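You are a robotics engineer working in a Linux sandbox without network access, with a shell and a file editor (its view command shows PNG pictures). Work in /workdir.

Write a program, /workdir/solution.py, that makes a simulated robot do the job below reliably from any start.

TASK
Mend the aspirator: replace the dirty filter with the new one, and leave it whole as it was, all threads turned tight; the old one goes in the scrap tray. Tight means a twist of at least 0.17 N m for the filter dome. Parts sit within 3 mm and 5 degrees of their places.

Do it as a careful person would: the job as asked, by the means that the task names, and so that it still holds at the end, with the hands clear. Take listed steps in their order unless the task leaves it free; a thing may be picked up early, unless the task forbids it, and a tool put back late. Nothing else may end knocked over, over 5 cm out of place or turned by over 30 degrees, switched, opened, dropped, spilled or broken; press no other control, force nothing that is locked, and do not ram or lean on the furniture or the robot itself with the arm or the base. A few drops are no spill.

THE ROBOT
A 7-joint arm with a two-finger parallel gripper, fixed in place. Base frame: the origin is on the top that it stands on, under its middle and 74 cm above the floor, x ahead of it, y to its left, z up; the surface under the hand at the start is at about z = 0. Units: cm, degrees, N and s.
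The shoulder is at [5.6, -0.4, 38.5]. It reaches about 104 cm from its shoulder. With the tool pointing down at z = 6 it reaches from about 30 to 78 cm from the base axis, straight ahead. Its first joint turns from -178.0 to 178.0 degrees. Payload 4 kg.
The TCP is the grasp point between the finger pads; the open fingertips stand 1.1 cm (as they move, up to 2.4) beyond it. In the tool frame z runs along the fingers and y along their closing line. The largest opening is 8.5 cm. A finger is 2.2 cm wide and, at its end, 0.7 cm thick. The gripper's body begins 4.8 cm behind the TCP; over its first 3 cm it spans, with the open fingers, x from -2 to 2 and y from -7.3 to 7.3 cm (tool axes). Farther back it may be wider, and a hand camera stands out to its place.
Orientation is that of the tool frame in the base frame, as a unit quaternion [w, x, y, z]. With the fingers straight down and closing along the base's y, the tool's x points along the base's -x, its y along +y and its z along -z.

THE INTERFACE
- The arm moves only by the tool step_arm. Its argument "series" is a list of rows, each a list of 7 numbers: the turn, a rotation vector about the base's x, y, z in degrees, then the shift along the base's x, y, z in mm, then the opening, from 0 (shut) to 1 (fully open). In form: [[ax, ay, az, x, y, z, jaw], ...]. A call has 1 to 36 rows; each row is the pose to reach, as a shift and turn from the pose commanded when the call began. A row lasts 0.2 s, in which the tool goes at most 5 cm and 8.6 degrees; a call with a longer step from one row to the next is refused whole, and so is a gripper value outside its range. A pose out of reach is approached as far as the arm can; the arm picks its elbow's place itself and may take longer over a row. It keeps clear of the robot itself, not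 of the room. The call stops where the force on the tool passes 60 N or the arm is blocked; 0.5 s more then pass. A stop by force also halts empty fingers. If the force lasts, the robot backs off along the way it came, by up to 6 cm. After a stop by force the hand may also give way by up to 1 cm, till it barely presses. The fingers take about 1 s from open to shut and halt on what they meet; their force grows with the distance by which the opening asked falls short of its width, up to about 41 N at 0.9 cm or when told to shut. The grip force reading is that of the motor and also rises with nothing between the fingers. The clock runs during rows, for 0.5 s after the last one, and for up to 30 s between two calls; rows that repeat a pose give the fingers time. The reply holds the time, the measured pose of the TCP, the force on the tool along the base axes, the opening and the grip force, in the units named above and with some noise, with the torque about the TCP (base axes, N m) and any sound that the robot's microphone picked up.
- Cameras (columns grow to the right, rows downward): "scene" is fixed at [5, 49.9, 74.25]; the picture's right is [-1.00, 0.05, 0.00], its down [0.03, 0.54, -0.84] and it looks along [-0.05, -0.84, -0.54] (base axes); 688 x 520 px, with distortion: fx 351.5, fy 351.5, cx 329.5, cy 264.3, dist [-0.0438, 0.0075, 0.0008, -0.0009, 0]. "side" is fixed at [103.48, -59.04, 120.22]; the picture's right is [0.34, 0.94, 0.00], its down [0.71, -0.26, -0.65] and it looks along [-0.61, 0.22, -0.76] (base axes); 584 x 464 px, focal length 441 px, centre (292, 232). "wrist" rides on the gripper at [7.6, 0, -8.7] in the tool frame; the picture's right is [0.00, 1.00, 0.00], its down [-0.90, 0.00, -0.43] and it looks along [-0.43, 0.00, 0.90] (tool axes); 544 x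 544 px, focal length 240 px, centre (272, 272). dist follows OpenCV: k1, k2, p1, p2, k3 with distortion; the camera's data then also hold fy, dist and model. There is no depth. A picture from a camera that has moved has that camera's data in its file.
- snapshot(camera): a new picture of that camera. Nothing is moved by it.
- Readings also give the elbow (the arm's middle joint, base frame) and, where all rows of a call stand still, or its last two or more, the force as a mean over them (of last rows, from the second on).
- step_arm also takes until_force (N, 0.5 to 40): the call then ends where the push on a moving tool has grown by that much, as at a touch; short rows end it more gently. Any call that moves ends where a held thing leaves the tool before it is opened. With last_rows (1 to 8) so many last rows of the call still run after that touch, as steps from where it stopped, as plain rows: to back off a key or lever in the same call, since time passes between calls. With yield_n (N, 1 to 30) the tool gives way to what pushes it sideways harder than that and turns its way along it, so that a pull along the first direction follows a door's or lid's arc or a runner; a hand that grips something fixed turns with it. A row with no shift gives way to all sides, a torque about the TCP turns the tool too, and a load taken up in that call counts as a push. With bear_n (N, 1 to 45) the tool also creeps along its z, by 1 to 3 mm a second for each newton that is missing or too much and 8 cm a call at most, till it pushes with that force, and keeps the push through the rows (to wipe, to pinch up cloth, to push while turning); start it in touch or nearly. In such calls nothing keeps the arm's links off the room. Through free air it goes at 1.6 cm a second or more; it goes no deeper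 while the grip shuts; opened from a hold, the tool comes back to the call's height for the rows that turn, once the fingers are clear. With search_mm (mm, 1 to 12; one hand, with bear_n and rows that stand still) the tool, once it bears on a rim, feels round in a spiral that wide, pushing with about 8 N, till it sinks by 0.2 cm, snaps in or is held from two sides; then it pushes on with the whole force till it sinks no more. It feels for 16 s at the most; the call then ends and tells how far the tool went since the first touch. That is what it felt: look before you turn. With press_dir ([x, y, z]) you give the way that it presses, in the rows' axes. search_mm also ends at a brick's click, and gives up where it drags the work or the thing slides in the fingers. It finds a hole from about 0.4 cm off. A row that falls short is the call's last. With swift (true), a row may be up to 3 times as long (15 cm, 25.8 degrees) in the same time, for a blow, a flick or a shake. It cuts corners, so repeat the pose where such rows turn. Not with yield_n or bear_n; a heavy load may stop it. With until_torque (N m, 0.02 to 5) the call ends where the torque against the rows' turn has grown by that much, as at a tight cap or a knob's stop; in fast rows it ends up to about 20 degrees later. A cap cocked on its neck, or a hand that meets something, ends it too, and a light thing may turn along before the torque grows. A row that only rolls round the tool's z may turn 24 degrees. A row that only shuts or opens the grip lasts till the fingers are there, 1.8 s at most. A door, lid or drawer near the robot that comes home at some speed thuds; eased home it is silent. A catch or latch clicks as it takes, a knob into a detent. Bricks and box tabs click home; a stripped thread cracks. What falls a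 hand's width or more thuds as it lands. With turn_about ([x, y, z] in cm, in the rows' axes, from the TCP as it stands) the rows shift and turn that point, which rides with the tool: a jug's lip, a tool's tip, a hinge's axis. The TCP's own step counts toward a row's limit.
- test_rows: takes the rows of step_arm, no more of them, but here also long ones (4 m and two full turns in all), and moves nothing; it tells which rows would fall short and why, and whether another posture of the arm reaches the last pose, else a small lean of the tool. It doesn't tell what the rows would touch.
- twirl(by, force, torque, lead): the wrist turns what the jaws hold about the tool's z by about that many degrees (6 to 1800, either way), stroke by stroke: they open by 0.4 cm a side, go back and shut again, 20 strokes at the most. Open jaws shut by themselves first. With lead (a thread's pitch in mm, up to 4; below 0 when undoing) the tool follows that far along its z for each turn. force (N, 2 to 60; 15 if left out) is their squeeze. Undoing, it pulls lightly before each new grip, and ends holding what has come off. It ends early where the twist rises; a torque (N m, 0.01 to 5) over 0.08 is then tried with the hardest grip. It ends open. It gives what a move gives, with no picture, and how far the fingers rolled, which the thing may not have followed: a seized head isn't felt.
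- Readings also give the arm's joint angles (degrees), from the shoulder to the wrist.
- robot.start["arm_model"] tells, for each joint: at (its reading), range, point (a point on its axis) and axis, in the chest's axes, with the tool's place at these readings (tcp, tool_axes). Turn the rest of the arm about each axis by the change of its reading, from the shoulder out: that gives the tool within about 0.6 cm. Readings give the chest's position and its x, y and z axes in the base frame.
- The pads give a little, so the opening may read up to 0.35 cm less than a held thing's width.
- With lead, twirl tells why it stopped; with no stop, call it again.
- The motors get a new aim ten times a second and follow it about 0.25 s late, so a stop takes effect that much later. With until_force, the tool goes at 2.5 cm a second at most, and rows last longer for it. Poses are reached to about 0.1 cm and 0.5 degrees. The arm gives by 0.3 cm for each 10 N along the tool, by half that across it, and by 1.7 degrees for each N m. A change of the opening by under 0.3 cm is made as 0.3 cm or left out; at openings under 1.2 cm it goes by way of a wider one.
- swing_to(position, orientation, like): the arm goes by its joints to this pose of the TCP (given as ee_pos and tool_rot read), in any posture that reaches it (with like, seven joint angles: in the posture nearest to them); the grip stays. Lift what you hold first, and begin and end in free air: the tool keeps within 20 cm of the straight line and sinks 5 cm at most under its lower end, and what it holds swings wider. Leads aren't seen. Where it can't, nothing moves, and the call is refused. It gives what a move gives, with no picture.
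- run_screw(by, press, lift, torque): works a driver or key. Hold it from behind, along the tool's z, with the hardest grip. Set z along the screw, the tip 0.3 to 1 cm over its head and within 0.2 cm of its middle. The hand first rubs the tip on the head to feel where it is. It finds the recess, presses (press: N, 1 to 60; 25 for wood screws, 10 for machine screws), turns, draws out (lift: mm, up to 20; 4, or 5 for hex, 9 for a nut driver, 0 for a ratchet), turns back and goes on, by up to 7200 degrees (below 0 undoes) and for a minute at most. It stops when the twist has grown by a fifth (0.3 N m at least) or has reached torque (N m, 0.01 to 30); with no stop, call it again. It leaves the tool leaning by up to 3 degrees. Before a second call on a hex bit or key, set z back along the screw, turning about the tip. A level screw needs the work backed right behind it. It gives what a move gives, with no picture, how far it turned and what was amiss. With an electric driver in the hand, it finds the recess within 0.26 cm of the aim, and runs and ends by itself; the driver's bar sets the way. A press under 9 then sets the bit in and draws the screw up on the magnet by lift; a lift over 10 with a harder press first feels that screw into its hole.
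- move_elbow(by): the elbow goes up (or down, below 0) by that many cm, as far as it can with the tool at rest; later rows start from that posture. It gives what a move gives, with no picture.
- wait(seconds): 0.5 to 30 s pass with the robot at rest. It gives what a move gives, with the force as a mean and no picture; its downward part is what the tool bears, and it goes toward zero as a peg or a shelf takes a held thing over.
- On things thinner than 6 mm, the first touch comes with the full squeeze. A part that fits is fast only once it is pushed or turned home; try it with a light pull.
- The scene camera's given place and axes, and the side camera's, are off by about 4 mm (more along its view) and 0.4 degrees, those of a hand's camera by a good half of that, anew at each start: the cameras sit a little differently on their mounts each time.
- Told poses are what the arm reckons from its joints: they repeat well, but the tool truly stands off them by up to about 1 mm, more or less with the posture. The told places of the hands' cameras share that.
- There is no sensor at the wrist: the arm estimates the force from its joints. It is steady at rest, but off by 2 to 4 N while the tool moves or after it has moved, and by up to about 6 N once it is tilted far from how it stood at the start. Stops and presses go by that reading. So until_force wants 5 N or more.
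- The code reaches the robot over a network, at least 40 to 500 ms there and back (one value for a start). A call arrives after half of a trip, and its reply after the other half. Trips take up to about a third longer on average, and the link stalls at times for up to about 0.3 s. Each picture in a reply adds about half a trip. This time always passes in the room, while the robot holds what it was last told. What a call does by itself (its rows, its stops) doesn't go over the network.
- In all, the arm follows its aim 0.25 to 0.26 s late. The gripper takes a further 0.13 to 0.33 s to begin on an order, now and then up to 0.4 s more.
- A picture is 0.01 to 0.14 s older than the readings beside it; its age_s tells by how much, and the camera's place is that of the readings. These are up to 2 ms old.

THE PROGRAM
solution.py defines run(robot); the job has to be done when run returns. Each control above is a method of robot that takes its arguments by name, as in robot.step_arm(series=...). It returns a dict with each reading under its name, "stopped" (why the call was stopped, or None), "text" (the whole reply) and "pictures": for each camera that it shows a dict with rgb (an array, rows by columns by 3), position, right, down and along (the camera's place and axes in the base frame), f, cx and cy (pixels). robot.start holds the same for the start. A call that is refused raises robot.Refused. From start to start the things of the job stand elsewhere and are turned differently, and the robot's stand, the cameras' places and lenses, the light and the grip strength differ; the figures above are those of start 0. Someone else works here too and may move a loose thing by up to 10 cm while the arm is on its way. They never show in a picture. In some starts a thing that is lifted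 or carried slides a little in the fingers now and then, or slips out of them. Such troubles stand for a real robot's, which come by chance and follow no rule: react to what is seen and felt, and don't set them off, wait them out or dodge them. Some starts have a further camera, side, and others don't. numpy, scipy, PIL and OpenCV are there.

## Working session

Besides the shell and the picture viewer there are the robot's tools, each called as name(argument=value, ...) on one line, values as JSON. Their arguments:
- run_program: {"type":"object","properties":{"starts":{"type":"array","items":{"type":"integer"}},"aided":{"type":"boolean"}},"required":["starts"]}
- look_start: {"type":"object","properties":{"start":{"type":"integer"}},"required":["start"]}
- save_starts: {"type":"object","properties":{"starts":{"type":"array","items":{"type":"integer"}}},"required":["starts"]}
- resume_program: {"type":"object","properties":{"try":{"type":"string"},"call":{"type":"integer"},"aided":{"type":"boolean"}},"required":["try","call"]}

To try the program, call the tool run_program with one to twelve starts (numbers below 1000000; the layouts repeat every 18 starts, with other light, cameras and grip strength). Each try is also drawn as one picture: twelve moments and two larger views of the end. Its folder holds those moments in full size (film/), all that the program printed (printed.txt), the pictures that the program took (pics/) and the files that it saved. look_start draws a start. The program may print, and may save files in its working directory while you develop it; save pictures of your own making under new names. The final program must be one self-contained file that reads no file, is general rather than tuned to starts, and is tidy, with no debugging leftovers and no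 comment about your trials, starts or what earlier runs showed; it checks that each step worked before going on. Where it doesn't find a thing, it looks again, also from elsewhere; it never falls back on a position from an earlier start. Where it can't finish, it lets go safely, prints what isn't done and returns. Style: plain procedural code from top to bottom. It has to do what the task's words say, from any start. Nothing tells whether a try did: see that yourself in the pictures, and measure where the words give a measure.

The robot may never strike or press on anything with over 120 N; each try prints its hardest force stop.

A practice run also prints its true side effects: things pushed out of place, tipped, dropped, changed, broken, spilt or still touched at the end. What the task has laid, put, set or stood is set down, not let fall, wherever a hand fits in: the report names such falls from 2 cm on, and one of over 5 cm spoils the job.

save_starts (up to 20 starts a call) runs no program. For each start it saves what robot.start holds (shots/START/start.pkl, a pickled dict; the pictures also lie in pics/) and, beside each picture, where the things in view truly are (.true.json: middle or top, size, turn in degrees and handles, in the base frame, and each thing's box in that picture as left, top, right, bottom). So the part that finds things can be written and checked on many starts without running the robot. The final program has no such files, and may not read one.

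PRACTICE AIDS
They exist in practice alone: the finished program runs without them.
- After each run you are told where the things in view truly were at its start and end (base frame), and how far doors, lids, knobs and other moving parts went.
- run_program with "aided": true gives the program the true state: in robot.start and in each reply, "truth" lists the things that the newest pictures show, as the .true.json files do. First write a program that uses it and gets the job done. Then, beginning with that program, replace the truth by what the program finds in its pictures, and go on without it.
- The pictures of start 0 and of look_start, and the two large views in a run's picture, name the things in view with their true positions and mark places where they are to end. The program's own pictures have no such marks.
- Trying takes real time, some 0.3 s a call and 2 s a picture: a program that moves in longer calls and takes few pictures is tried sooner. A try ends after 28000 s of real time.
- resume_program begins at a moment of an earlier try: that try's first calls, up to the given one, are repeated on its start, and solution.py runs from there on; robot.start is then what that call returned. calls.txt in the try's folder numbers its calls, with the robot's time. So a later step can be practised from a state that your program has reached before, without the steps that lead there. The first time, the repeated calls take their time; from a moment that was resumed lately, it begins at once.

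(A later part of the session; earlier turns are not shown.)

```bash
cd /workdir && ls && cat build.sh && cat src/00_head.py src/10_motion.py
```

```text
__pycache__
a.png
b.png
build.sh
ds.py
ex1.py
ex2.py
ex3.py
ex4.py
ex5.py
ex6.py
geo.py
kin.py
lib.py
m_scene0.png
m_scene1.png
m_scene2.png
m_side0.png
m_side1.png
m_side2.png
m_wrist0.png
m_wrist1.png
m_wrist2.png
mont.py
pics
runs
shots
show.sh
solution.py
src
start0
summ.py
t1.py
t10.py
t11.py
t2.py
t3.py
t4.py
t5.py
t6.py
t7.py
t8.py
t9.py
vs.py
#!/bin/bash
# build.sh [final | extra debug files]
cd /workdir
if [ "$1" = final ]; then cat src/[0-9]*.py > solution.py; else cat src/[0-9]*.py src/dbg_pre.py src/dbg_post.py "$@" > solution.py; fi
python -m py_compile solution.py && wc -l solution.py
python -m pyflakes solution.py 2>/dev/null
"""Replace the aspirator's dirty filter with the new one and screw the dome back on."""
import contextlib
import functools
import itertools

import cv2
import numpy as np
from scipy.ndimage import map_coordinates
from scipy.optimize import least_squares, minimize
from scipy.spatial.transform import Rotation

# Lengths are in cm, angles in degrees, forces in N.
UP = np.array([0.0, 0.0, 1.0])
FINGERS_DOWN = np.diag([1.0, -1.0, -1.0])
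SHOULDER = np.array([6.0, 0.0, 38.5])
UPPER_ARM, FOREARM, HAND = 42.1, 31.4, 31.0
FULL_OPENING = 8.5
CAMERA = np.array([7.6, 0.0, -8.6])

HOUSING = dict(half=(10.0, 6.0), top=5.6, seat=(4.8, 0.0), rings=[((10.0, 6.0), 1.9, 1.0), ((9.93, 5.92), 1.8, 5.57)])
TRAY = dict(half=(6.5, 5.0), top=2.8, floor=0.4)
LEAFLET = dict(half=(21.0, 9.65), top=26.5, slope=0.577)

# The three round parts. A part's axis points from its open end to its closed end. Its skin is a
# profile of (radius, height) corners, each with the colour of the surface that leads up to it.
PARTS = {
    "new filter": dict(radius=1.4, half=2.1, opening=4.6, hold=1.7, signs=["blue"], skin=[
        (0.0, -2.1, None), (1.4, -2.1, "blue"), (1.4, -1.67, "blue"), (1.4, 1.67, "white"),
        (1.4, 2.1, "blue"), (0.0, 2.1, "blue")]),
    "dirty filter": dict(radius=1.4, half=2.1, opening=4.6, hold=1.7, signs=["brown", "slate"], skin=[
        (0.0, -2.1, None), (1.4, -2.1, "slate"), (1.4, -1.67, "slate"), (1.4, 1.67, "brown"),
        (1.4, 2.1, "slate"), (0.0, 2.1, "slate")]),
    "filter dome": dict(radius=2.6, half=3.3, opening=7.6, hold=0.9, signs=["teal"], skin=[
        (2.2, -2.1, None), (2.2, -3.3, "teal"), (2.6, -3.3, "teal"), (2.6, -2.1, "teal"), (2.2, -2.1, "teal"),
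        (2.55, -2.1, "glass"), (2.55, 2.6, "glass"), (1.9, 3.3, "glass"), (0.0, 3.3, "glass")]),
}
SEATED_Z = 9.1
BORE_DARKNESS = 0.25
GOOD_FIT = 0.35
THREAD_PITCH_MM = 4.0
TIGHT_NM = 0.3

state = {}


class Stuck(Exception):
    """The job cannot be carried on."""


class Lost(Exception):
    """The part named is not where it was thought to be, in the hand or on the table."""


# ---------------------------------------------------------------- geometry

def wrap(angle):
    return (angle + 180.0) % 360.0 - 180.0


def unit(vector):
    return vector / np.linalg.norm(vector)


def level(heading):
    return np.array([np.cos(np.radians(heading)), np.sin(np.radians(heading)), 0.0])


def heading_of(vector):
    return float(np.degrees(np.arctan2(vector[1], vector[0])))


def bearing(point):
    return heading_of(point[:2] - SHOULDER[:2])


def tool_axes(heading, lean=0.0, roll=0.0):
    """The camera's side faces the heading; a positive lean raises the camera."""
    return Rotation.from_euler("ZXY", [heading, roll, -lean], degrees=True).as_matrix() @ FINGERS_DOWN


def tool_angles(axes):
    heading, roll, pitch = Rotation.from_matrix(axes @ FINGERS_DOWN).as_euler("ZXY", degrees=True)
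    return np.array([heading, -pitch, roll])


def to_world(place, points):
    """Points given in the frame of a place (x, y, yaw) on the table."""
    return np.asarray(points, float) @ np.array([level(place[2]), level(place[2] + 90), UP]) + [place[0], place[1], 0]


def to_local(place, points):
    return (points - [place[0], place[1], 0]) @ np.array([level(place[2]), level(place[2] + 90), UP]).T


def seat():
    return to_world(state["housing"], [*HOUSING["seat"], SEATED_Z])


def fingertip(opening):
    """How far the fingertips stand beyond the TCP."""
    return np.sqrt(5.7 ** 2 - (opening / 2 - 0.63) ** 2) - 3.3


def posture(tcp, axes):
    """Elbow, wrist and the three wrist joints' angles with the elbow up; None if out of reach."""
    wrist = tcp - HAND * axes[:, 2]
    span = np.linalg.norm(wrist - SHOULDER)
    if not 27.0 < span < UPPER_ARM + FOREARM - 0.7:
        return None
    outward, sideways = level(bearing(wrist)), level(bearing(wrist) + 90)
    rise = np.arcsin((wrist - SHOULDER)[2] / span)
    rise += np.arccos((UPPER_ARM ** 2 + span ** 2 - FOREARM ** 2) / (2 * UPPER_ARM * span))
    elbow = SHOULDER + UPPER_ARM * (np.cos(rise) * outward + np.sin(rise) * UP)
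    forearm = unit(wrist - elbow)
    hinge = unit(np.cross(forearm, axes[:, 2]) + 1e-9 * sideways)
    hinge *= np.sign(hinge @ sideways)
    swivel = np.degrees(np.arccos(min(1.0, hinge @ sideways)))
    bend = np.degrees(np.arctan2(np.cross(forearm, axes[:, 2]) @ hinge, forearm @ axes[:, 2]))
    spin = np.degrees(np.arctan2(hinge @ axes[:, 0], -hinge @ axes[:, 1]))
    return elbow, wrist, (swivel, bend, spin)


def hand_spheres(opening):
    """Spheres (x, y, z, radius) in the tool frame that cover the hand and its cameras."""
    pad, tip = opening / 2 + 0.4, fingertip(opening) - 0.4
    groups = [((-0.7, 0.7), (-pad, pad), (tip, tip - 1.2, tip - 2.4), 0.4),
              ((-0.7, 0.7), (-pad - 1.1, pad + 1.1), (tip - 4.6,), 1.3),
              ((0,), (-5.3, -2.7, 0, 2.7, 5.3), (-6.6,), 2.1),
              ((0,), (-1.5, 1.5), (-11.5,), 4.2),
              ((-3.8,), (0,), (-10.5,), 1.8),
              ((7.8,), (0,), (-9.9,), 2.4),
              ((6.2,), (-3, 0, 3), (-15.5,), 2.3),
              ((0,), (0,), (-16, -21, -26), 4.8)]
    return np.array([(*centre, radius) for *grid, radius in groups for centre in itertools.product(*grid)])


def box_distance(points, place, half, top):
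    local = to_local(place, points)
    excess = np.c_[np.abs(local[:, :2]) - half, local[:, 2] - top]
    return np.linalg.norm(np.maximum(excess, 0), axis=1) + np.minimum(excess.max(axis=1), 0)


def obstacle_distance(points, but=()):
    """Distance of each point from the nearest thing that stands on the table."""
    gaps = [box_distance(points, (0, 0, 0), (17.0, 17.0), 14.0)]
    if "table" not in but:
        gaps.append(points[:, 2] - 0.9)
    if "housing" in state and "housing" not in but:
        gaps.append(box_distance(points, state["housing"], HOUSING["half"], HOUSING["top"]))
        gaps.append(box_distance(points, state["housing"], (7.6, 2.8), HOUSING["top"] + 1.2))
        gaps.append(box_distance(points, (*seat()[:2], 0), (0.5, 0.5), 8.5))
        gaps.append(box_distance(points, (*to_world(state["housing"], [6.3, -6.6, 0])[:2], 0), (0.8, 0.8), 4.0))
    if "tray" in state:
        wall = box_distance(points * [1, 1, 0], state["tray"], TRAY["half"], np.inf)
        gaps.append(np.hypot(np.maximum(wall, -wall - 0.6).clip(0), (points[:, 2] - TRAY["top"]).clip(0)))
    if "leaflet" in state:
        local = to_local(state["leaflet"], points)
        face = (LEAFLET["slope"] * local[:, 2] - local[:, 1] - LEAFLET["half"][1]) / np.hypot(1, LEAFLET["slope"])
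        gaps.append(np.maximum(box_distance(points, state["leaflet"], LEAFLET["half"], LEAFLET["top"]), face) - 0.7)
    for name, (centre, axis) in state["parts"].items():
        if name not in but and name != state["held"]:
            along = (points - centre) @ axis
            off_axis = np.linalg.norm(points - centre - np.outer(along, axis), axis=1)
            gaps.append(np.maximum(np.abs(along) - PARTS[name]["half"], off_axis - PARTS[name]["radius"]))
    return np.min(gaps, axis=0)


def clearance(tcp, axes, opening, but=()):
    """Smallest gap between the arm, with what it holds, and the things around; -inf if out of reach."""
    arm = posture(tcp, axes)
    if arm is None or abs(arm[2][1]) > 112:
        return -np.inf
    spheres = hand_spheres(opening)
    if state["held"]:
        part, (centre, axis) = PARTS[state["held"]], state["in hand"]
        ends = [(*(centre + side * (part["half"] - 0.6 * part["radius"]) * axis), 1.15 * part["radius"])
                for side in (-1, 1)]
        spheres = np.vstack([spheres, ends])
    links = np.vstack([np.linspace(arm[0], arm[1], 5), np.linspace(arm[0], SHOULDER, 5)[1:4]])
    points = np.vstack([spheres[:, :3] @ axes.T + tcp, links])
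    radii = np.r_[spheres[:, 3], np.full(len(links), 5.8)]
    return float((obstacle_distance(points, but) - radii).min())


def wrist_at_ease(tcp, axes):
    """Whether the wrist takes this pose well away from its joints' ends."""
    arm = posture(tcp, axes)
    return arm is not None and arm[2][0] < 65 and abs(arm[2][2]) < 158


# ---------------------------------------------------------------- motion

def note(reply):
    w, x, y, z = reply["tool_rot"]
    state.update(reply=reply, tcp=np.array(reply["ee_pos"], float),
                 axes=Rotation.from_quat([x, y, z, w]).as_matrix())
    name = state["held"]
    if name and (reply["grip_width"] < 2 * PARTS[name]["radius"] - 0.7 or "left the tool" in reply["text"]):
        state["parts"][name], state["held"] = held_pose(), None
        raise Lost(name)
    return reply


def send(poses, **options):
    """Run through poses (tcp, axes) in calls of up to 36 rows; returns the last reply."""
    tcp, axes = state["tcp"], state["axes"]
    for first in range(0, len(poses), 36):
        batch = poses[first:first + 36]
        rows = [[*Rotation.from_matrix(a @ axes.T).as_rotvec(degrees=True), *(10 * (p - tcp)),
                 state["opening"] / FULL_OPENING] for p, a in batch]
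        reply = note(state["robot"].step_arm(series=np.round(rows, 4).tolist(), **options))
        if reply["stopped"] or np.linalg.norm(state["tcp"] - batch[-1][0]) > 2.0:
            break
        tcp, axes = batch[-1]
    return reply


def line(start, goal, step=3.5):
    """Poses on the straight way from one pose to another."""
    turn = Rotation.from_matrix(goal[1] @ start[1].T).as_rotvec(degrees=True)
    count = int(np.ceil(max(np.linalg.norm(goal[0] - start[0]) / step, np.linalg.norm(turn) / 7.5, 1)))
    return [(start[0] + k * (goal[0] - start[0]), Rotation.from_rotvec(k * turn, degrees=True).as_matrix() @ start[1])
            for k in np.arange(1, count + 1) / count]


def arc(start, goal):
    """Poses on the way round the arm's base, with the wrist turned the way that its last joint allows."""
    ends = []
    for tcp, axes in (start, goal):
        heading, lean, roll = tool_angles(axes)
        ends.append([bearing(tcp), np.linalg.norm(tcp[:2] - SHOULDER[:2]), tcp[2],
                     wrap(heading - bearing(tcp)), lean, roll])
    first, last = np.array(ends)
    first[3] += 360 * round((state["reply"]["joint angles"][6] - first[3]) / 360)
    last[0] = first[0] + wrap(last[0] - first[0])
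    change = last - first
    length = np.linalg.norm([np.radians(change[0]) * max(first[1], last[1]), change[1], change[2]])
    turn = np.hypot(change[0] + change[3], abs(change[4]) + abs(change[5]))
    count = int(np.ceil(max(length / 3.5, turn / 7.5, 1)))
    poses = []
    for azimuth, radius, z, spin, lean, roll in np.linspace(first, last, count + 1)[1:]:
        poses.append((SHOULDER * [1, 1, 0] + radius * level(azimuth) + z * UP, tool_axes(azimuth + spin, lean, roll)))
    return poses


def here():
    return state["tcp"], state["axes"]


def shift(tcp, axes=None, step=3.5, **options):
    return send(line(here(), (tcp, state["axes"] if axes is None else axes), step), **options)


def settle(tcp, axes):
    """Take out what a move has left of its error."""
    for _ in range(2):
        if np.linalg.norm((state["tcp"] - tcp)[:2]) > 0.07:
            send(line(here(), (tcp, axes)) + [(tcp, axes)])


def route(tcp, axes, but=()):
    """The lowest way up, across and down to a pose that keeps clear of everything."""
    opening = max(state["opening"], state["reply"]["grip_width"])
    best = None
    for lift in (0, 3, 6, 10, 15, 20, 26, 32):
        z = max(state["tcp"][2], tcp[2]) + lift
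        up, over = (np.r_[state["tcp"][:2], z], state["axes"]), (np.r_[tcp[:2], z], axes)
        sweep = arc(up, over)
        gaps = [clearance(*pose, opening, but) for pose in [up] + sweep]
        margin = min(np.array(gaps) + np.r_[1.0, np.zeros(len(sweep))])
        way = (line(here(), up) if z > state["tcp"][2] + 0.3 else []) + sweep
        way += line(over, (tcp, axes)) if z > tcp[2] else []
        if margin > 2.0:
            return way
        if best is None or margin > best[0]:
            best = margin, way
    if best[0] < 0.3:
        raise Stuck("there is no free way for the arm")
    return best[1]


def travel(tcp, axes, but=()):
    """Go to a pose through free air, and make sure of having got there."""
    for _ in range(3):
        send(route(tcp, axes, but))
        if state["reply"]["elbow"][2] < posture(tcp, axes)[0][2] - 1.5:
            note(state["robot"].move_elbow(by=30))
        turn = Rotation.from_matrix(axes @ state["axes"].T).magnitude()
        if np.linalg.norm(state["tcp"] - tcp) < 0.6 and np.degrees(turn) < 3:
            return
    raise Stuck("the arm does not get to where it has to go")


def set_opening(opening):
    state["opening"] = min(opening, FULL_OPENING)
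    return send([here()] * 2)


def held_pose():
    centre, axis = state["in hand"]
    return state["tcp"] + state["axes"] @ centre, state["axes"] @ axis


def let_go():
    name, state["held"] = state["held"], None
    state["parts"][name] = held_pose()
    set_opening(state["reply"]["grip_width"] + 1.9)


def rise(distance):
    return shift(state["tcp"] + distance * UP)


def lower_to_touch(distance, force=5.0):
    """Go down slowly by at most this far; tells whether something was touched."""
    return bool(shift(state["tcp"] - distance * UP, step=0.12, until_force=force)["stopped"])


def bear(force, rows=8, **options):
    """Push straight down with this force; tells whether a click was heard."""
    text = send([here()] * rows, bear_n=force, press_dir=[0, 0, -1], **options)["text"]
    return "snap" in text or "click" in text
```

```bash
cd /workdir && cat src/20_vision.py src/21_parts.py
```

```text
# ---------------------------------------------------------------- pictures

def ramp(values, low, high):
    return np.clip((values - low) / (high - low), 0.0, 1.0)


def project(view, points):
    """Pixels of points, allowing for the measured error of the camera's mount."""
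    turn = Rotation.from_rotvec(view["axes"] @ state["mount"][3:], degrees=True).as_matrix()
    rays = (points - eye(view)) @ turn @ np.array([view["right"], view["down"], view["along"]]).T
    return view["f"] * rays[..., :2] / np.maximum(rays[..., 2:], 1e-3) + [view["cx"] - 0.5, view["cy"] - 0.5]


def eye(view):
    return view["position"] + view["axes"] @ state["mount"][:3]


def sample(image, pixels):
    """An image's values at any array of pixels; 0 outside of it."""
    return map_coordinates(image, [pixels[..., 1], pixels[..., 0]], order=1)


def hand_mask(view):
    """1 where the picture shows the room, 0 where the hand is in the way."""
    mask = np.ones(view["rgb"].shape[:2], np.float32)
    gap, tip = view["opening"] / 2, fingertip(view["opening"])
    for side in (-1, 1):
        outline = [(1.25, gap - 0.1, tip + 0.2), (1.25, gap + 1.0, tip + 0.2), (1.4, gap + 1.7, tip - 2.5),
                   (2.1, gap + 3.2, tip - 5.0), (2.1, gap - 0.1, tip - 5.0)]
        corners = np.array([(x * front, y * side, z) for x, y, z in outline for front in (-1, 1)])
        pixels = project(view, corners @ view["axes"].T + view["tcp"])
        cv2.fillConvexPoly(mask, cv2.convexHull(np.int32(np.round(pixels))), 0.0)
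    mask[int(project(view, view["tcp"] + view["axes"] @ [2.0, 0, -4.2])[1]):] = 0.0
    return mask


def read_colours(view):
    """Maps from -1 (is not) to 1 (is) for each colour, judged against the table's; 0 where unseen."""
    light = np.log(cv2.GaussianBlur(view["rgb"].astype(np.float32), (0, 0), 0.6) + 8.0)
    tint = light[..., [0, 2]] - light[..., [1]]
    seen = hand_mask(view)
    if "table tint" not in state:
        green = (tint.sum(axis=2) < -0.16) & (tint[..., 0] < 0) & (light[..., 1] > 4.2) & (seen > 0)
        state["table tint"] = np.median(tint[green], axis=0)
    near = (np.linalg.norm(tint - state["table tint"], axis=2) < 0.06) & (seen > 0)
    tint -= np.median(tint[near], axis=0) if near.sum() > 5000 else state["table tint"]
    red, blue = tint[..., 0], tint[..., 1]
    bright = light[..., 1] - np.median(light[..., 1][near if near.sum() > 5000 else seen > 0])
    shares = dict(
        table=ramp(np.hypot(red, blue), 0.14, 0.04),
        thing=ramp(np.hypot(red, blue), 0.04, 0.14),
        white=np.minimum(ramp(np.hypot(red - 0.16, blue - 0.11), 0.17, 0.07), ramp(bright, -1.5, -1.1)),
        blue=np.minimum(ramp(blue - red, 0.1, 0.5), ramp(blue, 0.14, 0.28)),
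        teal=np.minimum(ramp(blue - red, 0.08, 0.24), ramp(blue, 0.34, 0.24)),
        glass=ramp(blue - red, 0.01, 0.06),
        slate=np.minimum(ramp(blue - red, 0.05, 0.25), ramp(bright, 0.1, -0.2)),
        brown=np.minimum(ramp(red - blue, 0.3, 0.7), ramp(bright, -0.2, -0.6)))
    view.update({name: np.float32((2 * share - 1) * seen) for name, share in shares.items()}, bright=bright, seen=seen)
    return view


def look():
    picture = state["robot"].snapshot(camera="wrist")["pictures"]["wrist"]
    view = {key: np.asarray(value) for key, value in picture.items()}
    return read_colours(dict(view, tcp=state["tcp"], axes=state["axes"], opening=state["reply"]["grip_width"]))


# ---------------------------------------------------------------- the things that stand still

def rounded(half, radius, z, count=7):
    """Points round a rectangle with round corners."""
    return np.array([np.r_[np.sign(level(quarter + 45)[:2]) * (np.array(half) - radius), z] + radius * level(quarter + turn)
                     for quarter in (0, 90, 180, 270) for turn in np.linspace(0, 90, count)])


def patch(xs, ys, zs):
    return np.array(list(itertools.product(xs, ys, zs)), float)


def frame(half, z):
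    """Points along the four sides of a rectangle."""
    steps = np.linspace(-0.8, 0.8, 7)
    return np.vstack([patch(half[0] * steps, (-half[1], half[1]), [z]), patch((-half[0], half[0]), half[1] * steps, [z])])


def best_place(view, marks, places):
    """The place (x, y, yaw) at which the marks (points, colour) best have their colours, and how well they do."""
    nearby = patch(*[np.linspace(-1, 1, 5)] * 3) * [1.5, 1.5, 8.0]
    for scale in (1.0, 0.5, 0.25, 0.0):
        cos, sin = np.cos(np.radians(places[:, 2:])), np.sin(np.radians(places[:, 2:]))
        scores, in_sight = np.zeros((2, len(places)))
        for points, colour in marks:
            x, y, z = points.T
            spots = np.stack([places[:, :1] + cos * x - sin * y, places[:, 1:2] + sin * x + cos * y, z + 0 * cos], axis=-1)
            pixels = project(view, spots)
            scores += sample(view[colour], pixels).mean(axis=1)
            in_sight += 0.3 + 0.7 * sample(view["seen"], pixels).mean(axis=1)
        best = np.argmax(scores)
        places = places[best] + scale * nearby
    return places[0], scores[best] / in_sight[best]


def within_reach(step, z):
    spots = patch(np.arange(-90, 96, step), np.arange(-90, 90, step), [z])
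    return spots[np.abs(np.linalg.norm(spots[:, :2] - SHOULDER[:2], axis=1) - 55) < 35]


def white_places(view, z):
    """Places, turned every way, wherever the picture shows white."""
    spots = within_reach(1.5, z)
    spots = spots[sample(view["white"], project(view, spots)) > 0]
    return np.array([(x, y, yaw) for x, y, _ in spots for yaw in range(0, 180, 15)] or [(0.0, 0.0, 0.0)])


def spot_housing(view):
    """The housing's rough place, with its x toward the dome, which is darker than the gauge."""
    top = HOUSING["top"]
    marks = [(np.vstack([frame((9.0, 5.0), top), patch((-6, -3, 0, 3, 6), (-3.5, 3.5), [top])]), "white"),
             (frame((11.2, 7.2), top), "table")]
    place, score = best_place(view, marks, white_places(view, top))
    ends = [to_world(place, patch(side * np.arange(3.8, 6, 0.5), (-1, 0, 1), (7, 9, 11))) for side in (1, -1)]
    shades = [sample(view["bright"], project(view, end)).mean() for end in ends]
    return place + [0, 0, 180 * (shades[0] > shades[1])], score


def spot_tray(view, near=None):
    top = TRAY["top"]
    marks = [(frame((2.5, 1.5), TRAY["floor"]), "white"), (frame((6.0, 4.5), top), "thing"), (frame((7.3, 5.8), top), "table")]
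    places = white_places(view, top) if near is None else near[None]
    apart = box_distance(places * [1, 1, 0], state["housing"], HOUSING["half"], 1) > 2
    return best_place(view, marks, places[apart] if apart.any() else places)


def on_face(xs, zs):
    """Points of the leaflet's leaning face."""
    return np.array([(x, LEAFLET["slope"] * z - LEAFLET["half"][1], z) for x in xs for z in zs])


def spot_leaflet(view):
    marks = [(np.vstack([on_face(np.arange(-20, 21, 2.5), (0.7, 4)), on_face((-20.2, 20.2), range(1, 26, 2))]), "white"),
             (np.vstack([on_face(np.arange(-20, 21, 2.5), [0.0]) - [0, 1, 0], on_face((-22, 22), range(1, 14, 2))]), "table")]
    behind = patch(np.arange(-24, 25, 2), np.arange(14, 40, 1.5), np.arange(-40, 41, 5))
    places = np.c_[to_world(state["housing"], behind)[:, :2], state["housing"][2] + behind[:, 2]]
    return best_place(view, marks, places)


def housing_outline(view, place):
    corners = [rounded(*ring) for ring in HOUSING["rings"]]
    return project(view, to_world(place, np.vstack(corners)))


def housing_edges(view, place, reach):
    """Pixels and outward normals where the housing meets the table, sought this far from its expected outline."""
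    hull = cv2.convexHull(np.float32(housing_outline(view, place)))[:, 0].astype(float)
    sides = np.roll(hull, -1, axis=0) - hull
    lengths = np.linalg.norm(sides, axis=1)
    stations = np.linspace(0, lengths.sum(), 200, endpoint=False)
    side = np.searchsorted(np.cumsum(lengths), stations, side="right")
    along = sides[side] / lengths[side, None]
    pixels = hull[side] + along * (stations - (np.cumsum(lengths) - lengths)[side])[:, None]
    normals = along[:, ::-1] * [1, -1]
    offsets = np.arange(-reach, reach + 0.1, 0.5)
    profiles = sample(view["table"], pixels[:, None] + normals[:, None] * offsets[:, None])
    clean = (profiles[:, 0] < -0.8) & (profiles[:, -1] > 0.8)
    return (pixels - normals * 0.25 * profiles.sum(axis=1, keepdims=True))[clean], normals[clean]


def fit_housing(views, place, calibrate=False):
    """The housing's exact place from its outline, and the share of its shorter sides that was found there.

    With calibrate, views from several sides also give the error of the camera's mount.
    """
    def misfit(guess, edges):
        if calibrate:
            state["mount"] = guess[4:]
        gaps = [(normals @ housing_outline(view, guess[:3]).T).max(axis=1) + guess[3] - (normals * pixels).sum(axis=1)
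                for view, (pixels, normals) in zip(views, edges)]
        return np.concatenate([*gaps, (guess - start) * stiffness[:len(guess)]])

    guess = start = np.r_[place, 1.0, np.zeros(6 if calibrate else 0)]
    stiffness = np.array([0.01, 0.01, 0.01, 1, 5, 5, 5, 40, 40, 40])
    for reach in (12, 7, 4):
        edges = [housing_edges(view, guess[:3], reach) for view in views]
        guess = least_squares(misfit, guess, args=(edges,), loss="soft_l1", f_scale=0.5).x
    normals = np.vstack([normals for _, normals in edges])
    normals = normals[np.abs(misfit(guess, edges)[:len(normals)]) < 1.0]
    return guess[:3], np.linalg.eigvalsh(normals.T @ normals)[0] / (75 * len(views))


# ---------------------------------------------------------------- the round parts

@functools.lru_cache
def skin(name):
    """For each colour of a part: points on its surface, and their outward normals times their areas."""
    patches = {}
    around = np.array([level(angle) for angle in np.arange(0, 360, 7.5)])
    corners = PARTS[name]["skin"]
    for (r0, z0, _), (r1, z1, colour) in zip(corners, corners[1:]):
        count = int(np.ceil(np.hypot(r1 - r0, z1 - z0) / 0.12))
        for share in (np.arange(count) + 0.5) / count:
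            radius, z = r0 + share * (r1 - r0), z0 + share * (z1 - z0)
            normals = ((z1 - z0) * around - (r1 - r0) * UP) * radius / count
            patches.setdefault(colour, []).append(np.c_[radius * around + z * UP, normals])
    return {colour: np.hsplit(np.vstack(rings), 2) for colour, rings in patches.items()}


def across(axis):
    """Two unit vectors square to an axis and to each other."""
    first = unit(np.cross(axis, np.eye(3)[np.argmin(np.abs(axis))]))
    return np.array([first, np.cross(axis, first)])


def likeness(views, name, centre, axis):
    """The solid angle over which the pictures agree with a part in this pose, and its share of what is in sight."""
    basis = np.vstack([across(axis), axis])
    agreed, in_sight = 0.0, 1e-9
    for view in views:
        for colour, (points, normals) in skin(name).items():
            rays = basis @ (eye(view) - centre) - points
            angles = (normals * rays).sum(axis=1) / np.linalg.norm(rays, axis=1) ** 3
            pixels = project(view, centre + points[angles > 0] @ basis)
            agreed += angles[angles > 0] @ sample(view[colour], pixels)
            in_sight += angles[angles > 0] @ (0.3 + 0.7 * sample(view["seen"], pixels))
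    return agreed, agreed / in_sight


def fit_part(views, name, centre, axis, shifts=np.eye(3), turns=None):
    """The best centre and axis near the given ones, and how well they fit; it may shift and turn only as told."""
    turns = across(axis) if turns is None else np.reshape(turns, (-1, 3))

    def pose(change):
        turn = Rotation.from_rotvec(0.4 * change[len(shifts):] @ turns)
        return centre + change[:len(shifts)] @ shifts, turn.apply(axis)

    change = np.zeros(len(shifts) + len(turns))
    for size in (0.5, 0.15):
        simplex = np.vstack([change, change + size * np.eye(len(change))])
        change = minimize(lambda trial: -likeness(views, name, *pose(trial))[0], change, method="Nelder-Mead",
                          options=dict(initial_simplex=simplex, xatol=0.01, fatol=1.0, maxfev=300)).x
    return (*pose(change), likeness(views, name, *pose(change))[1])


def rest_height(name, axis):
    """Height of a part's centre over its lowest point."""
    return PARTS[name]["half"] * abs(axis[2]) + PARTS[name]["radius"] * np.linalg.norm(axis[:2])


def likely_spots(view, name):
    """Where the picture shows a part's telling colours, the strongest first; printed colours are left out."""
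    part = PARTS[name]
    room = np.zeros_like(view["seen"])
    table = cv2.findNonZero(cv2.erode(np.uint8(view["table"] > 0.9), np.ones((9, 9))))
    if table is not None:
        cv2.fillConvexPoly(room, cv2.convexHull(table), 1.0)
    prints = [to_world(state["housing"], patch((-9, 9), (-6.3, -5.7), (0, 5.6)))] * (name != "new filter")
    if "leaflet" in state:
        prints += [to_world(state["leaflet"], on_face((x, x + 7), (z, z + 5))) for x in range(-21, 21, 7) for z in range(1, 26, 5)]
    for corners in prints:
        if ((corners - eye(view)) @ view["along"]).min() > 2:
            cv2.fillConvexPoly(room, cv2.convexHull(np.int32(project(view, corners))), 0.0)
    shown = np.max([view[colour] + view["seen"] for colour in part["signs"]], axis=0) / 2
    strength = cv2.GaussianBlur(room * ramp(shown, 0.15, 0.7), (0, 0), view["f"] * 2.1 / eye(view)[2])
    spots = within_reach(0.7, part["radius"] + 0.4)
    spots[box_distance(spots, state["housing"], HOUSING["half"], HOUSING["top"]) < 0, 2] += HOUSING["top"]
    values = sample(strength, project(view, spots))
    for other, (centre, _) in state["parts"].items():
        if other != name and np.linalg.norm(centre[:2] - seat()[:2]) > 1:
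            values[np.linalg.norm((spots - centre)[:, :2], axis=1) < PARTS[other]["radius"] + 1.2] = 0
    found = []
    while len(found) < 4 and values.max() > 0.012:
        found.append(spots[np.argmax(values)])
        values[np.linalg.norm((spots - found[-1])[:, :2], axis=1) < 7] = 0
    return found


def guess_part(view, name, spot):
    """Try a part lying every way and standing on either end round a spot; the best of these, fitted, or None."""
    part = PARTS[name]
    steps = np.linspace(-1, 1, 5) * part["half"]
    floor = spot[2] - part["radius"]
    axes = [UP, -UP] + [level(yaw) for yaw in range(0, 360 if name == "filter dome" else 180, 20)]
    poses = [(np.r_[spot[:2] + step[:2], floor + rest_height(name, axis)], axis)
             for axis in axes for step in patch(steps, steps, [0])]
    poses.sort(key=lambda pose: -likeness([view], name, *pose)[0])
    fits = [fit_part([view], name, *pose) for pose in poses[:3]]
    fits = [fit for fit in fits if fit[2] > GOOD_FIT and -2.5 < fit[0][2] - rest_height(name, fit[1]) - floor < 3.5]
    return max(fits, key=lambda fit: likeness([view], name, *fit[:2])[0], default=None)


def bore_darkness(views, centre, axis):
    """How much darker than its rim the middle of the filter's end at +axis is, in the view that best faces it.

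    An end that no view faces gets the value that lies between a bore's and a closed end's.
    """
    end = centre + PARTS["new filter"]["half"] * axis
    view = max(views, key=lambda view: unit(eye(view) - end) @ axis)
    if unit(eye(view) - end) @ axis < 0.25:
        return BORE_DARKNESS
    ring = np.array([level(angle)[:2] for angle in range(0, 360, 15)]) @ across(axis)
    shade = [np.median(sample(view["bright"], project(view, end + radius * ring))) for radius in (0.25, 0.95)]
    return shade[1] - shade[0]
```

```bash
cd /workdir && cat src/30_find.py src/40_handle.py
```

```text
# ---------------------------------------------------------------- looking round

def polar(radius, azimuth, z):
    return np.r_[SHOULDER[:2], z] + radius * level(azimuth)


def overview(point):
    """A picture from high above a point, or from as near to that as the arm gets."""
    azimuth, radius = bearing(point), np.linalg.norm(point[:2] - SHOULDER[:2])
    tcp = polar(np.clip(radius, 38, 61), azimuth, 40)
    if np.linalg.norm(tcp - state["tcp"]) > 6 or state.get("overview", {}).get("tcp") is not state["tcp"]:
        travel(tcp, tool_axes(azimuth, 12))
        state["overview"] = look()
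    return state["overview"]


def round_housing():
    """Overviews from above the housing and then from points all round it."""
    for offset in ((0, 0), (0, -16), (20, 0), (-20, 0), (0, 0), (28, -18), (-28, -18), (0, 10), (0, -32)):
        yield overview(to_world(state["housing"], [*offset, 0]))


def look_at(target, way):
    """A close picture of a point from one side, or None where the camera cannot get there."""
    spin_now = wrap(tool_angles(state["axes"])[0] - bearing(state["tcp"]))
    turns = sorted(itertools.product(range(-150, 151, 15), (0, 12, -12, 24, 36)),
                   key=lambda turn: abs(turn[0] - spin_now) + abs(turn[1]))
    for distance, (spin, lean) in itertools.product((19, 24, 30), turns):
        axes = tool_axes(bearing(target) + spin, lean)
        tcp = target + distance * way - axes @ CAMERA
        x, y, z = -way @ axes
        if (-0.36 < x / z < 0.1 and abs(y / z) < 0.65 and tcp[2] > target[2] + 7 and wrist_at_ease(tcp, axes)
                and clearance(tcp, axes, FULL_OPENING) > 2.5):
            travel(tcp, axes)
            return look()
    return None


def move_housing(place):
    """Note the housing's place; what sits on its seat goes with it."""
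    old_seat = seat() if "housing" in state else None
    state["housing"] = place
    for name, (centre, axis) in state["parts"].items():
        if np.linalg.norm((centre - old_seat)[:2]) < 0.6:
            state["parts"][name] = centre + seat() - old_seat, axis


def find_housing():
    """Sweep the table from above until the housing shows; returns a picture from right over it."""
    start = state["housing"] if "housing" in state else polar(52, np.clip(bearing(state["tcp"]), -45, 45), 0)
    sweep = sorted((polar(52, azimuth, 0) for azimuth in range(-90, 91, 30)), key=lambda p: np.linalg.norm(p[:2] - start[:2]))
    for point in [start] + sweep:
        view = overview(point)
        place, score = spot_housing(view)
        if score > 0.3 and np.linalg.norm((place - point)[:2]) > 6:
            view = overview(place)
            place, score = spot_housing(view)
        if score > 0.75:
            place, share = fit_housing([view], place)
            if share > 0.35:
                turned = "housing" in state and abs(wrap(place[2] - state["housing"][2])) > 90
                move_housing(place + [0, 0, 180 * turned])
                return view
    raise Stuck("the aspirator is nowhere to be seen")


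def find_tray():
    for view in round_housing():
        place, score = spot_tray(view)
        if score > 0.7:
            state["tray"] = place
            return
    raise Stuck("the scrap tray is nowhere to be seen")


def find_leaflet():
    """The leaflet stands behind the aspirator, in the arm's way."""
    best = 0.3
    for view in itertools.islice(round_housing(), 4):
        place, score = spot_leaflet(view)
        if score > best:
            state["leaflet"], best = place, score
        if best > 0.55:
            return


def check_housing(view):
    """Measure the housing's place anew in a close picture; tells whether it has stayed where it was."""
    place, share = fit_housing([view], state["housing"])
    if share > 0.2:
        move_housing(place)
        return True
    if state["held"]:
        put_aside()
    find_housing()
    return False


def inspect(name, spot):
    """Look closely round a spot; the part's centre and axis, or None if it is not there."""
    view = look_at(spot, UP)
    near = [other for other in likely_spots(view, name) if np.linalg.norm(other - spot) < 11] if view else []
    fits = [fit for other in near[:2] if (fit := guess_part(view, name, other))]
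    if not fits:
        return None
    centre, axis, _ = max(fits, key=lambda fit: fit[2])
    way = level(heading_of(axis) if abs(axis[2]) < 0.8 else bearing(centre) + 90)
    views = [view] + [other for side in (-0.6, 0.6) if (other := look_at(centre, unit(UP + side * way)))]
    centre, axis, fit = fit_part(views, name, centre, axis)
    if fit < GOOD_FIT or not -0.7 < centre[2] - rest_height(name, axis) < SEATED_Z:
        return None
    if name == "new filter" and bore_darkness(views, centre, axis) > bore_darkness(views, centre, -axis):
        axis = -axis
    if name == "dirty filter" and axis[2] < 0:
        axis = -axis
    return centre, axis


def find(name):
    """A part's centre and axis; if they are not known, it is sought all round."""
    if name in state["parts"]:
        return state["parts"][name]
    set_opening(FULL_OPENING)
    for view in round_housing():
        for spot in likely_spots(view, name)[:3]:
            if pose := inspect(name, spot):
                state["parts"][name] = pose
                return pose
    raise Stuck(f"the {name} is nowhere to be seen")


# ---------------------------------------------------------------- taking and setting down

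def spins():
    """Turns of the camera's side away from straight outward, the least first."""
    return sorted(range(-150, 151, 15), key=abs)


def lying_grasp(name, centre, axes, width):
    """The TCP that takes a lying part as deeply as the surface under it allows, or None."""
    radius = PARTS[name]["radius"]
    spheres = np.vstack([hand_spheres(width), hand_spheres(width + 1.8)])
    for bite in np.arange(0.4 + 0.3 * radius, 0.25, -0.1):
        tcp = centre - (fingertip(width) - bite) * axes[:, 2]
        if (tcp[2] + spheres[:, :3] @ axes[2] - spheres[:, 3]).min() > centre[2] - radius + 0.2:
            return tcp
    return None


def grasps(name, centre, axis):
    """Free ways (tcp, axes, width) to take a part; first those from which it can be stood up."""
    part = PARTS[name]
    if abs(axis[2]) > 0.8:
        leans = (0, 15, 30) if axis[2] > 0 else (-22, 0, 15, 30)
        ways = [(tool_axes(bearing(centre) + spin, lean), 2 * part["radius"]) for lean in leans for spin in spins()]
    else:
        standing = [(0, np.degrees(np.arcsin(axis[2])) - 22)] * (name != "dirty filter")
        turns = standing + [(turn, lean) for pair in ((0, 180), (90, -90)) for lean in (0, 15, 30, -15) for turn in pair]
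        ways = [(tool_axes(heading_of(axis) + turn, lean, roll), 2 * part["half" if turn % 180 else "radius"])
                for turn, lean in turns for roll in (0, -8, 8)]
    for axes, width in ways:
        tcp = centre - part["hold"] * axes[:, 2] if abs(axis[2]) > 0.8 else lying_grasp(name, centre, axes, width)
        if tcp is not None and all(
                wrist_at_ease(tcp + step, axes) and clearance(tcp + step, axes, width + 1.8, (name, "table")) > 0.3
                for step in (0, -3 * axes[:, 2], -6 * axes[:, 2], 3 * UP)):
            yield tcp, axes, width


def upright_lean(axis):
    """The tool's lean at which an axis, given in the tool frame, points up."""
    return np.degrees(np.arctan2(axis[0], -axis[2])) if abs(axis[1]) < 0.5 else 180.0


def hover(name):
    """Bring the open hand over a part and measure its place from there; returns the grasp and the picture."""
    centre, axis = find(name)
    grasp = next(grasps(name, centre, axis), None)
    if grasp is None:
        raise Stuck(f"the hand cannot get at the {name}")
    tcp, axes, width = grasp
    state["opening"] = min(width + 1.8, FULL_OPENING)
    travel(tcp - 6 * axes[:, 2], axes)
    view = look()
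    seen, _, fit = fit_part([view], name, centre, axis, np.eye(3)[:2], [])
    if fit < GOOD_FIT or np.linalg.norm(seen - centre) > 1.0:
        raise Lost(name)
    if name == "new filter" and axis[2] > 0.8 and bore_darkness([view], seen, axis) > BORE_DARKNESS:
        raise Lost(name)
    state["parts"][name] = seen, axis
    return (tcp + seen - centre, axes, width), view


def reach_for(name, tcp, axes):
    """Put the open fingers round a part without pressing on anything."""
    start = here()
    if shift(tcp, axes, step=0.5, until_force=12)["stopped"]:
        shift(*start)
        raise Lost(name)
    settle(tcp, axes)


def hold(name, centre, axis):
    """Note a part as held, and how it looks in the hand, so that a slide will show."""
    state.update({"held": name, "in hand": (state["axes"].T @ (centre - state["tcp"]), state["axes"].T @ axis)})
    state["first sight"] = sight_in_hand(look())


def take(name):
    (tcp, axes, width), _ = hover(name)
    reach_for(name, tcp, axes)
    if abs(set_opening(width - 1.2)["grip_width"] - width) > 0.45:
        set_opening(width + 1.8)
        shift(tcp - 6 * axes[:, 2])
        raise Lost(name)
    centre, axis = state["parts"][name]
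    closing = state["axes"][:, 1]
    axis = unit(axis - (axis @ closing) * closing) if abs(axis @ closing) < 0.7 else closing * np.sign(axis @ closing)
    hold(name, centre - ((centre - state["tcp"]) @ closing) * closing, axis)


def sight_in_hand(view):
    """The held part's open end and upright lean in the tool frame, as a picture shows them."""
    name, axes = state["held"], state["axes"]
    centre, axis, _ = fit_part([view], name, *held_pose(), axes.T[[0, 2]], axes[:, 1])
    return axes.T @ (centre - PARTS[name]["half"] * axis - state["tcp"]), upright_lean(axes.T @ axis)


def check_hold(view):
    """Allow for a slide of the held part in the fingers; tells whether there was one."""
    sight = sight_in_hand(view)
    slide, swing = sight[0] - state["first sight"][0], wrap(sight[1] - state["first sight"][1])
    if np.linalg.norm(slide) < 0.3 and abs(swing) < 7:
        return False
    centre, axis = state["in hand"]
    turned = Rotation.from_euler("y", -swing, degrees=True).apply(axis)
    state["in hand"] = centre + slide + PARTS[state["held"]]["half"] * (turned - axis), turned
    state["first sight"] = sight
    return True


def resting_poses(spot, leans, turns):
    """Free poses in which the held part rests on a spot."""
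    name, (centre, axis) = state["held"], state["in hand"]
    opening = state["reply"]["grip_width"] + 1.9
    for lean, spin in itertools.product(leans, turns):
        axes = tool_axes(bearing(spot) + spin, lean)
        tcp = spot + rest_height(name, axes @ axis) * UP - axes @ centre
        if all(wrist_at_ease(tcp + z * UP, axes) and clearance(tcp + z * UP, axes, opening, ("table",)) > 0.6 for z in (0, 4, 8)):
            yield tcp, axes


def free_spots():
    """Bare spots of the table in front of the leaflet, those with the shortest ways first."""
    view = state["overview"]
    spots = np.array([polar(radius, bearing(seat()) + turn, 0) for radius in range(40, 69, 3) for turn in range(-72, 73, 3)])
    disc = np.array([radius * level(angle) for radius in (0, 2.5, 5, 7) for angle in range(0, 360, 20)])
    free = sample(view["table"], project(view, spots[:, None] + disc)).mean(axis=1) > 0.93
    free &= obstacle_distance(spots + 2 * UP, ("table",)) > 7.5
    if "leaflet" in state:
        free &= to_local(state["leaflet"], spots)[:, 1] < -LEAFLET["half"][1] - 5
    return sorted(spots[free], key=lambda spot: np.linalg.norm(spot - seat()) + 1.2 * np.linalg.norm(spot - state["tcp"]))


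def aside_pose():
    """Where to set the held part down: upright if the hand can lean so far, else lying so that it can next time."""
    name, (centre, axis) = state["held"], state["in hand"]
    leans = [wrap(upright_lean(axis) + turn) for turn in (0, -90, 90)] if abs(axis[1]) < 0.5 else [0]
    lean = min(leans, key=lambda lean: max(-38 - lean, lean - 72, 0))
    for spot in free_spots():
        for tcp, axes in resting_poses(spot, [np.clip(lean, -38, 72)], (0, -15, 15) if lean > 40 else spins()):
            following = next(grasps(name, tcp + axes @ centre, axes @ axis), None)
            if following and (axes[2] @ axis < -0.8 or -1 < upright_lean(following[1].T @ axes @ axis) < 72):
                return tcp, axes
    raise Stuck(f"there is no free place for the {name}")


def set_down(tcp):
    """Lower the held part until it rests, with the TCP at about this point, and let go."""
    shift(tcp + 1.2 * UP, step=0.5, until_force=10)
    for force in (5, 8):
        if lower_to_touch(3.0, force) and state["tcp"][2] < tcp[2] + 0.4:
            break
    let_go()
    rise(7)


def put_aside():
    tcp, axes = aside_pose()
    travel(tcp + 4 * UP, axes)
    if check_hold(look()):
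        tcp, axes = aside_pose()
        travel(tcp + 4 * UP, axes)
    set_down(tcp)


def stand_up(name):
    """Have a part stand on its open end where the hand can take it from straight above."""
    for _ in range(6):
        if state["held"] is None:
            centre, axis = find(name)
            grasp = next(grasps(name, centre, axis), None)
            if grasp and axis[2] > 0.97 and grasp[1][2, 2] < -0.999 and centre[2] < PARTS[name]["half"] + 1.3:
                state["parts"][name] = centre, UP
                return
            take(name)
            rise(3)
        put_aside()
    raise Stuck(f"the {name} does not stand up")
```

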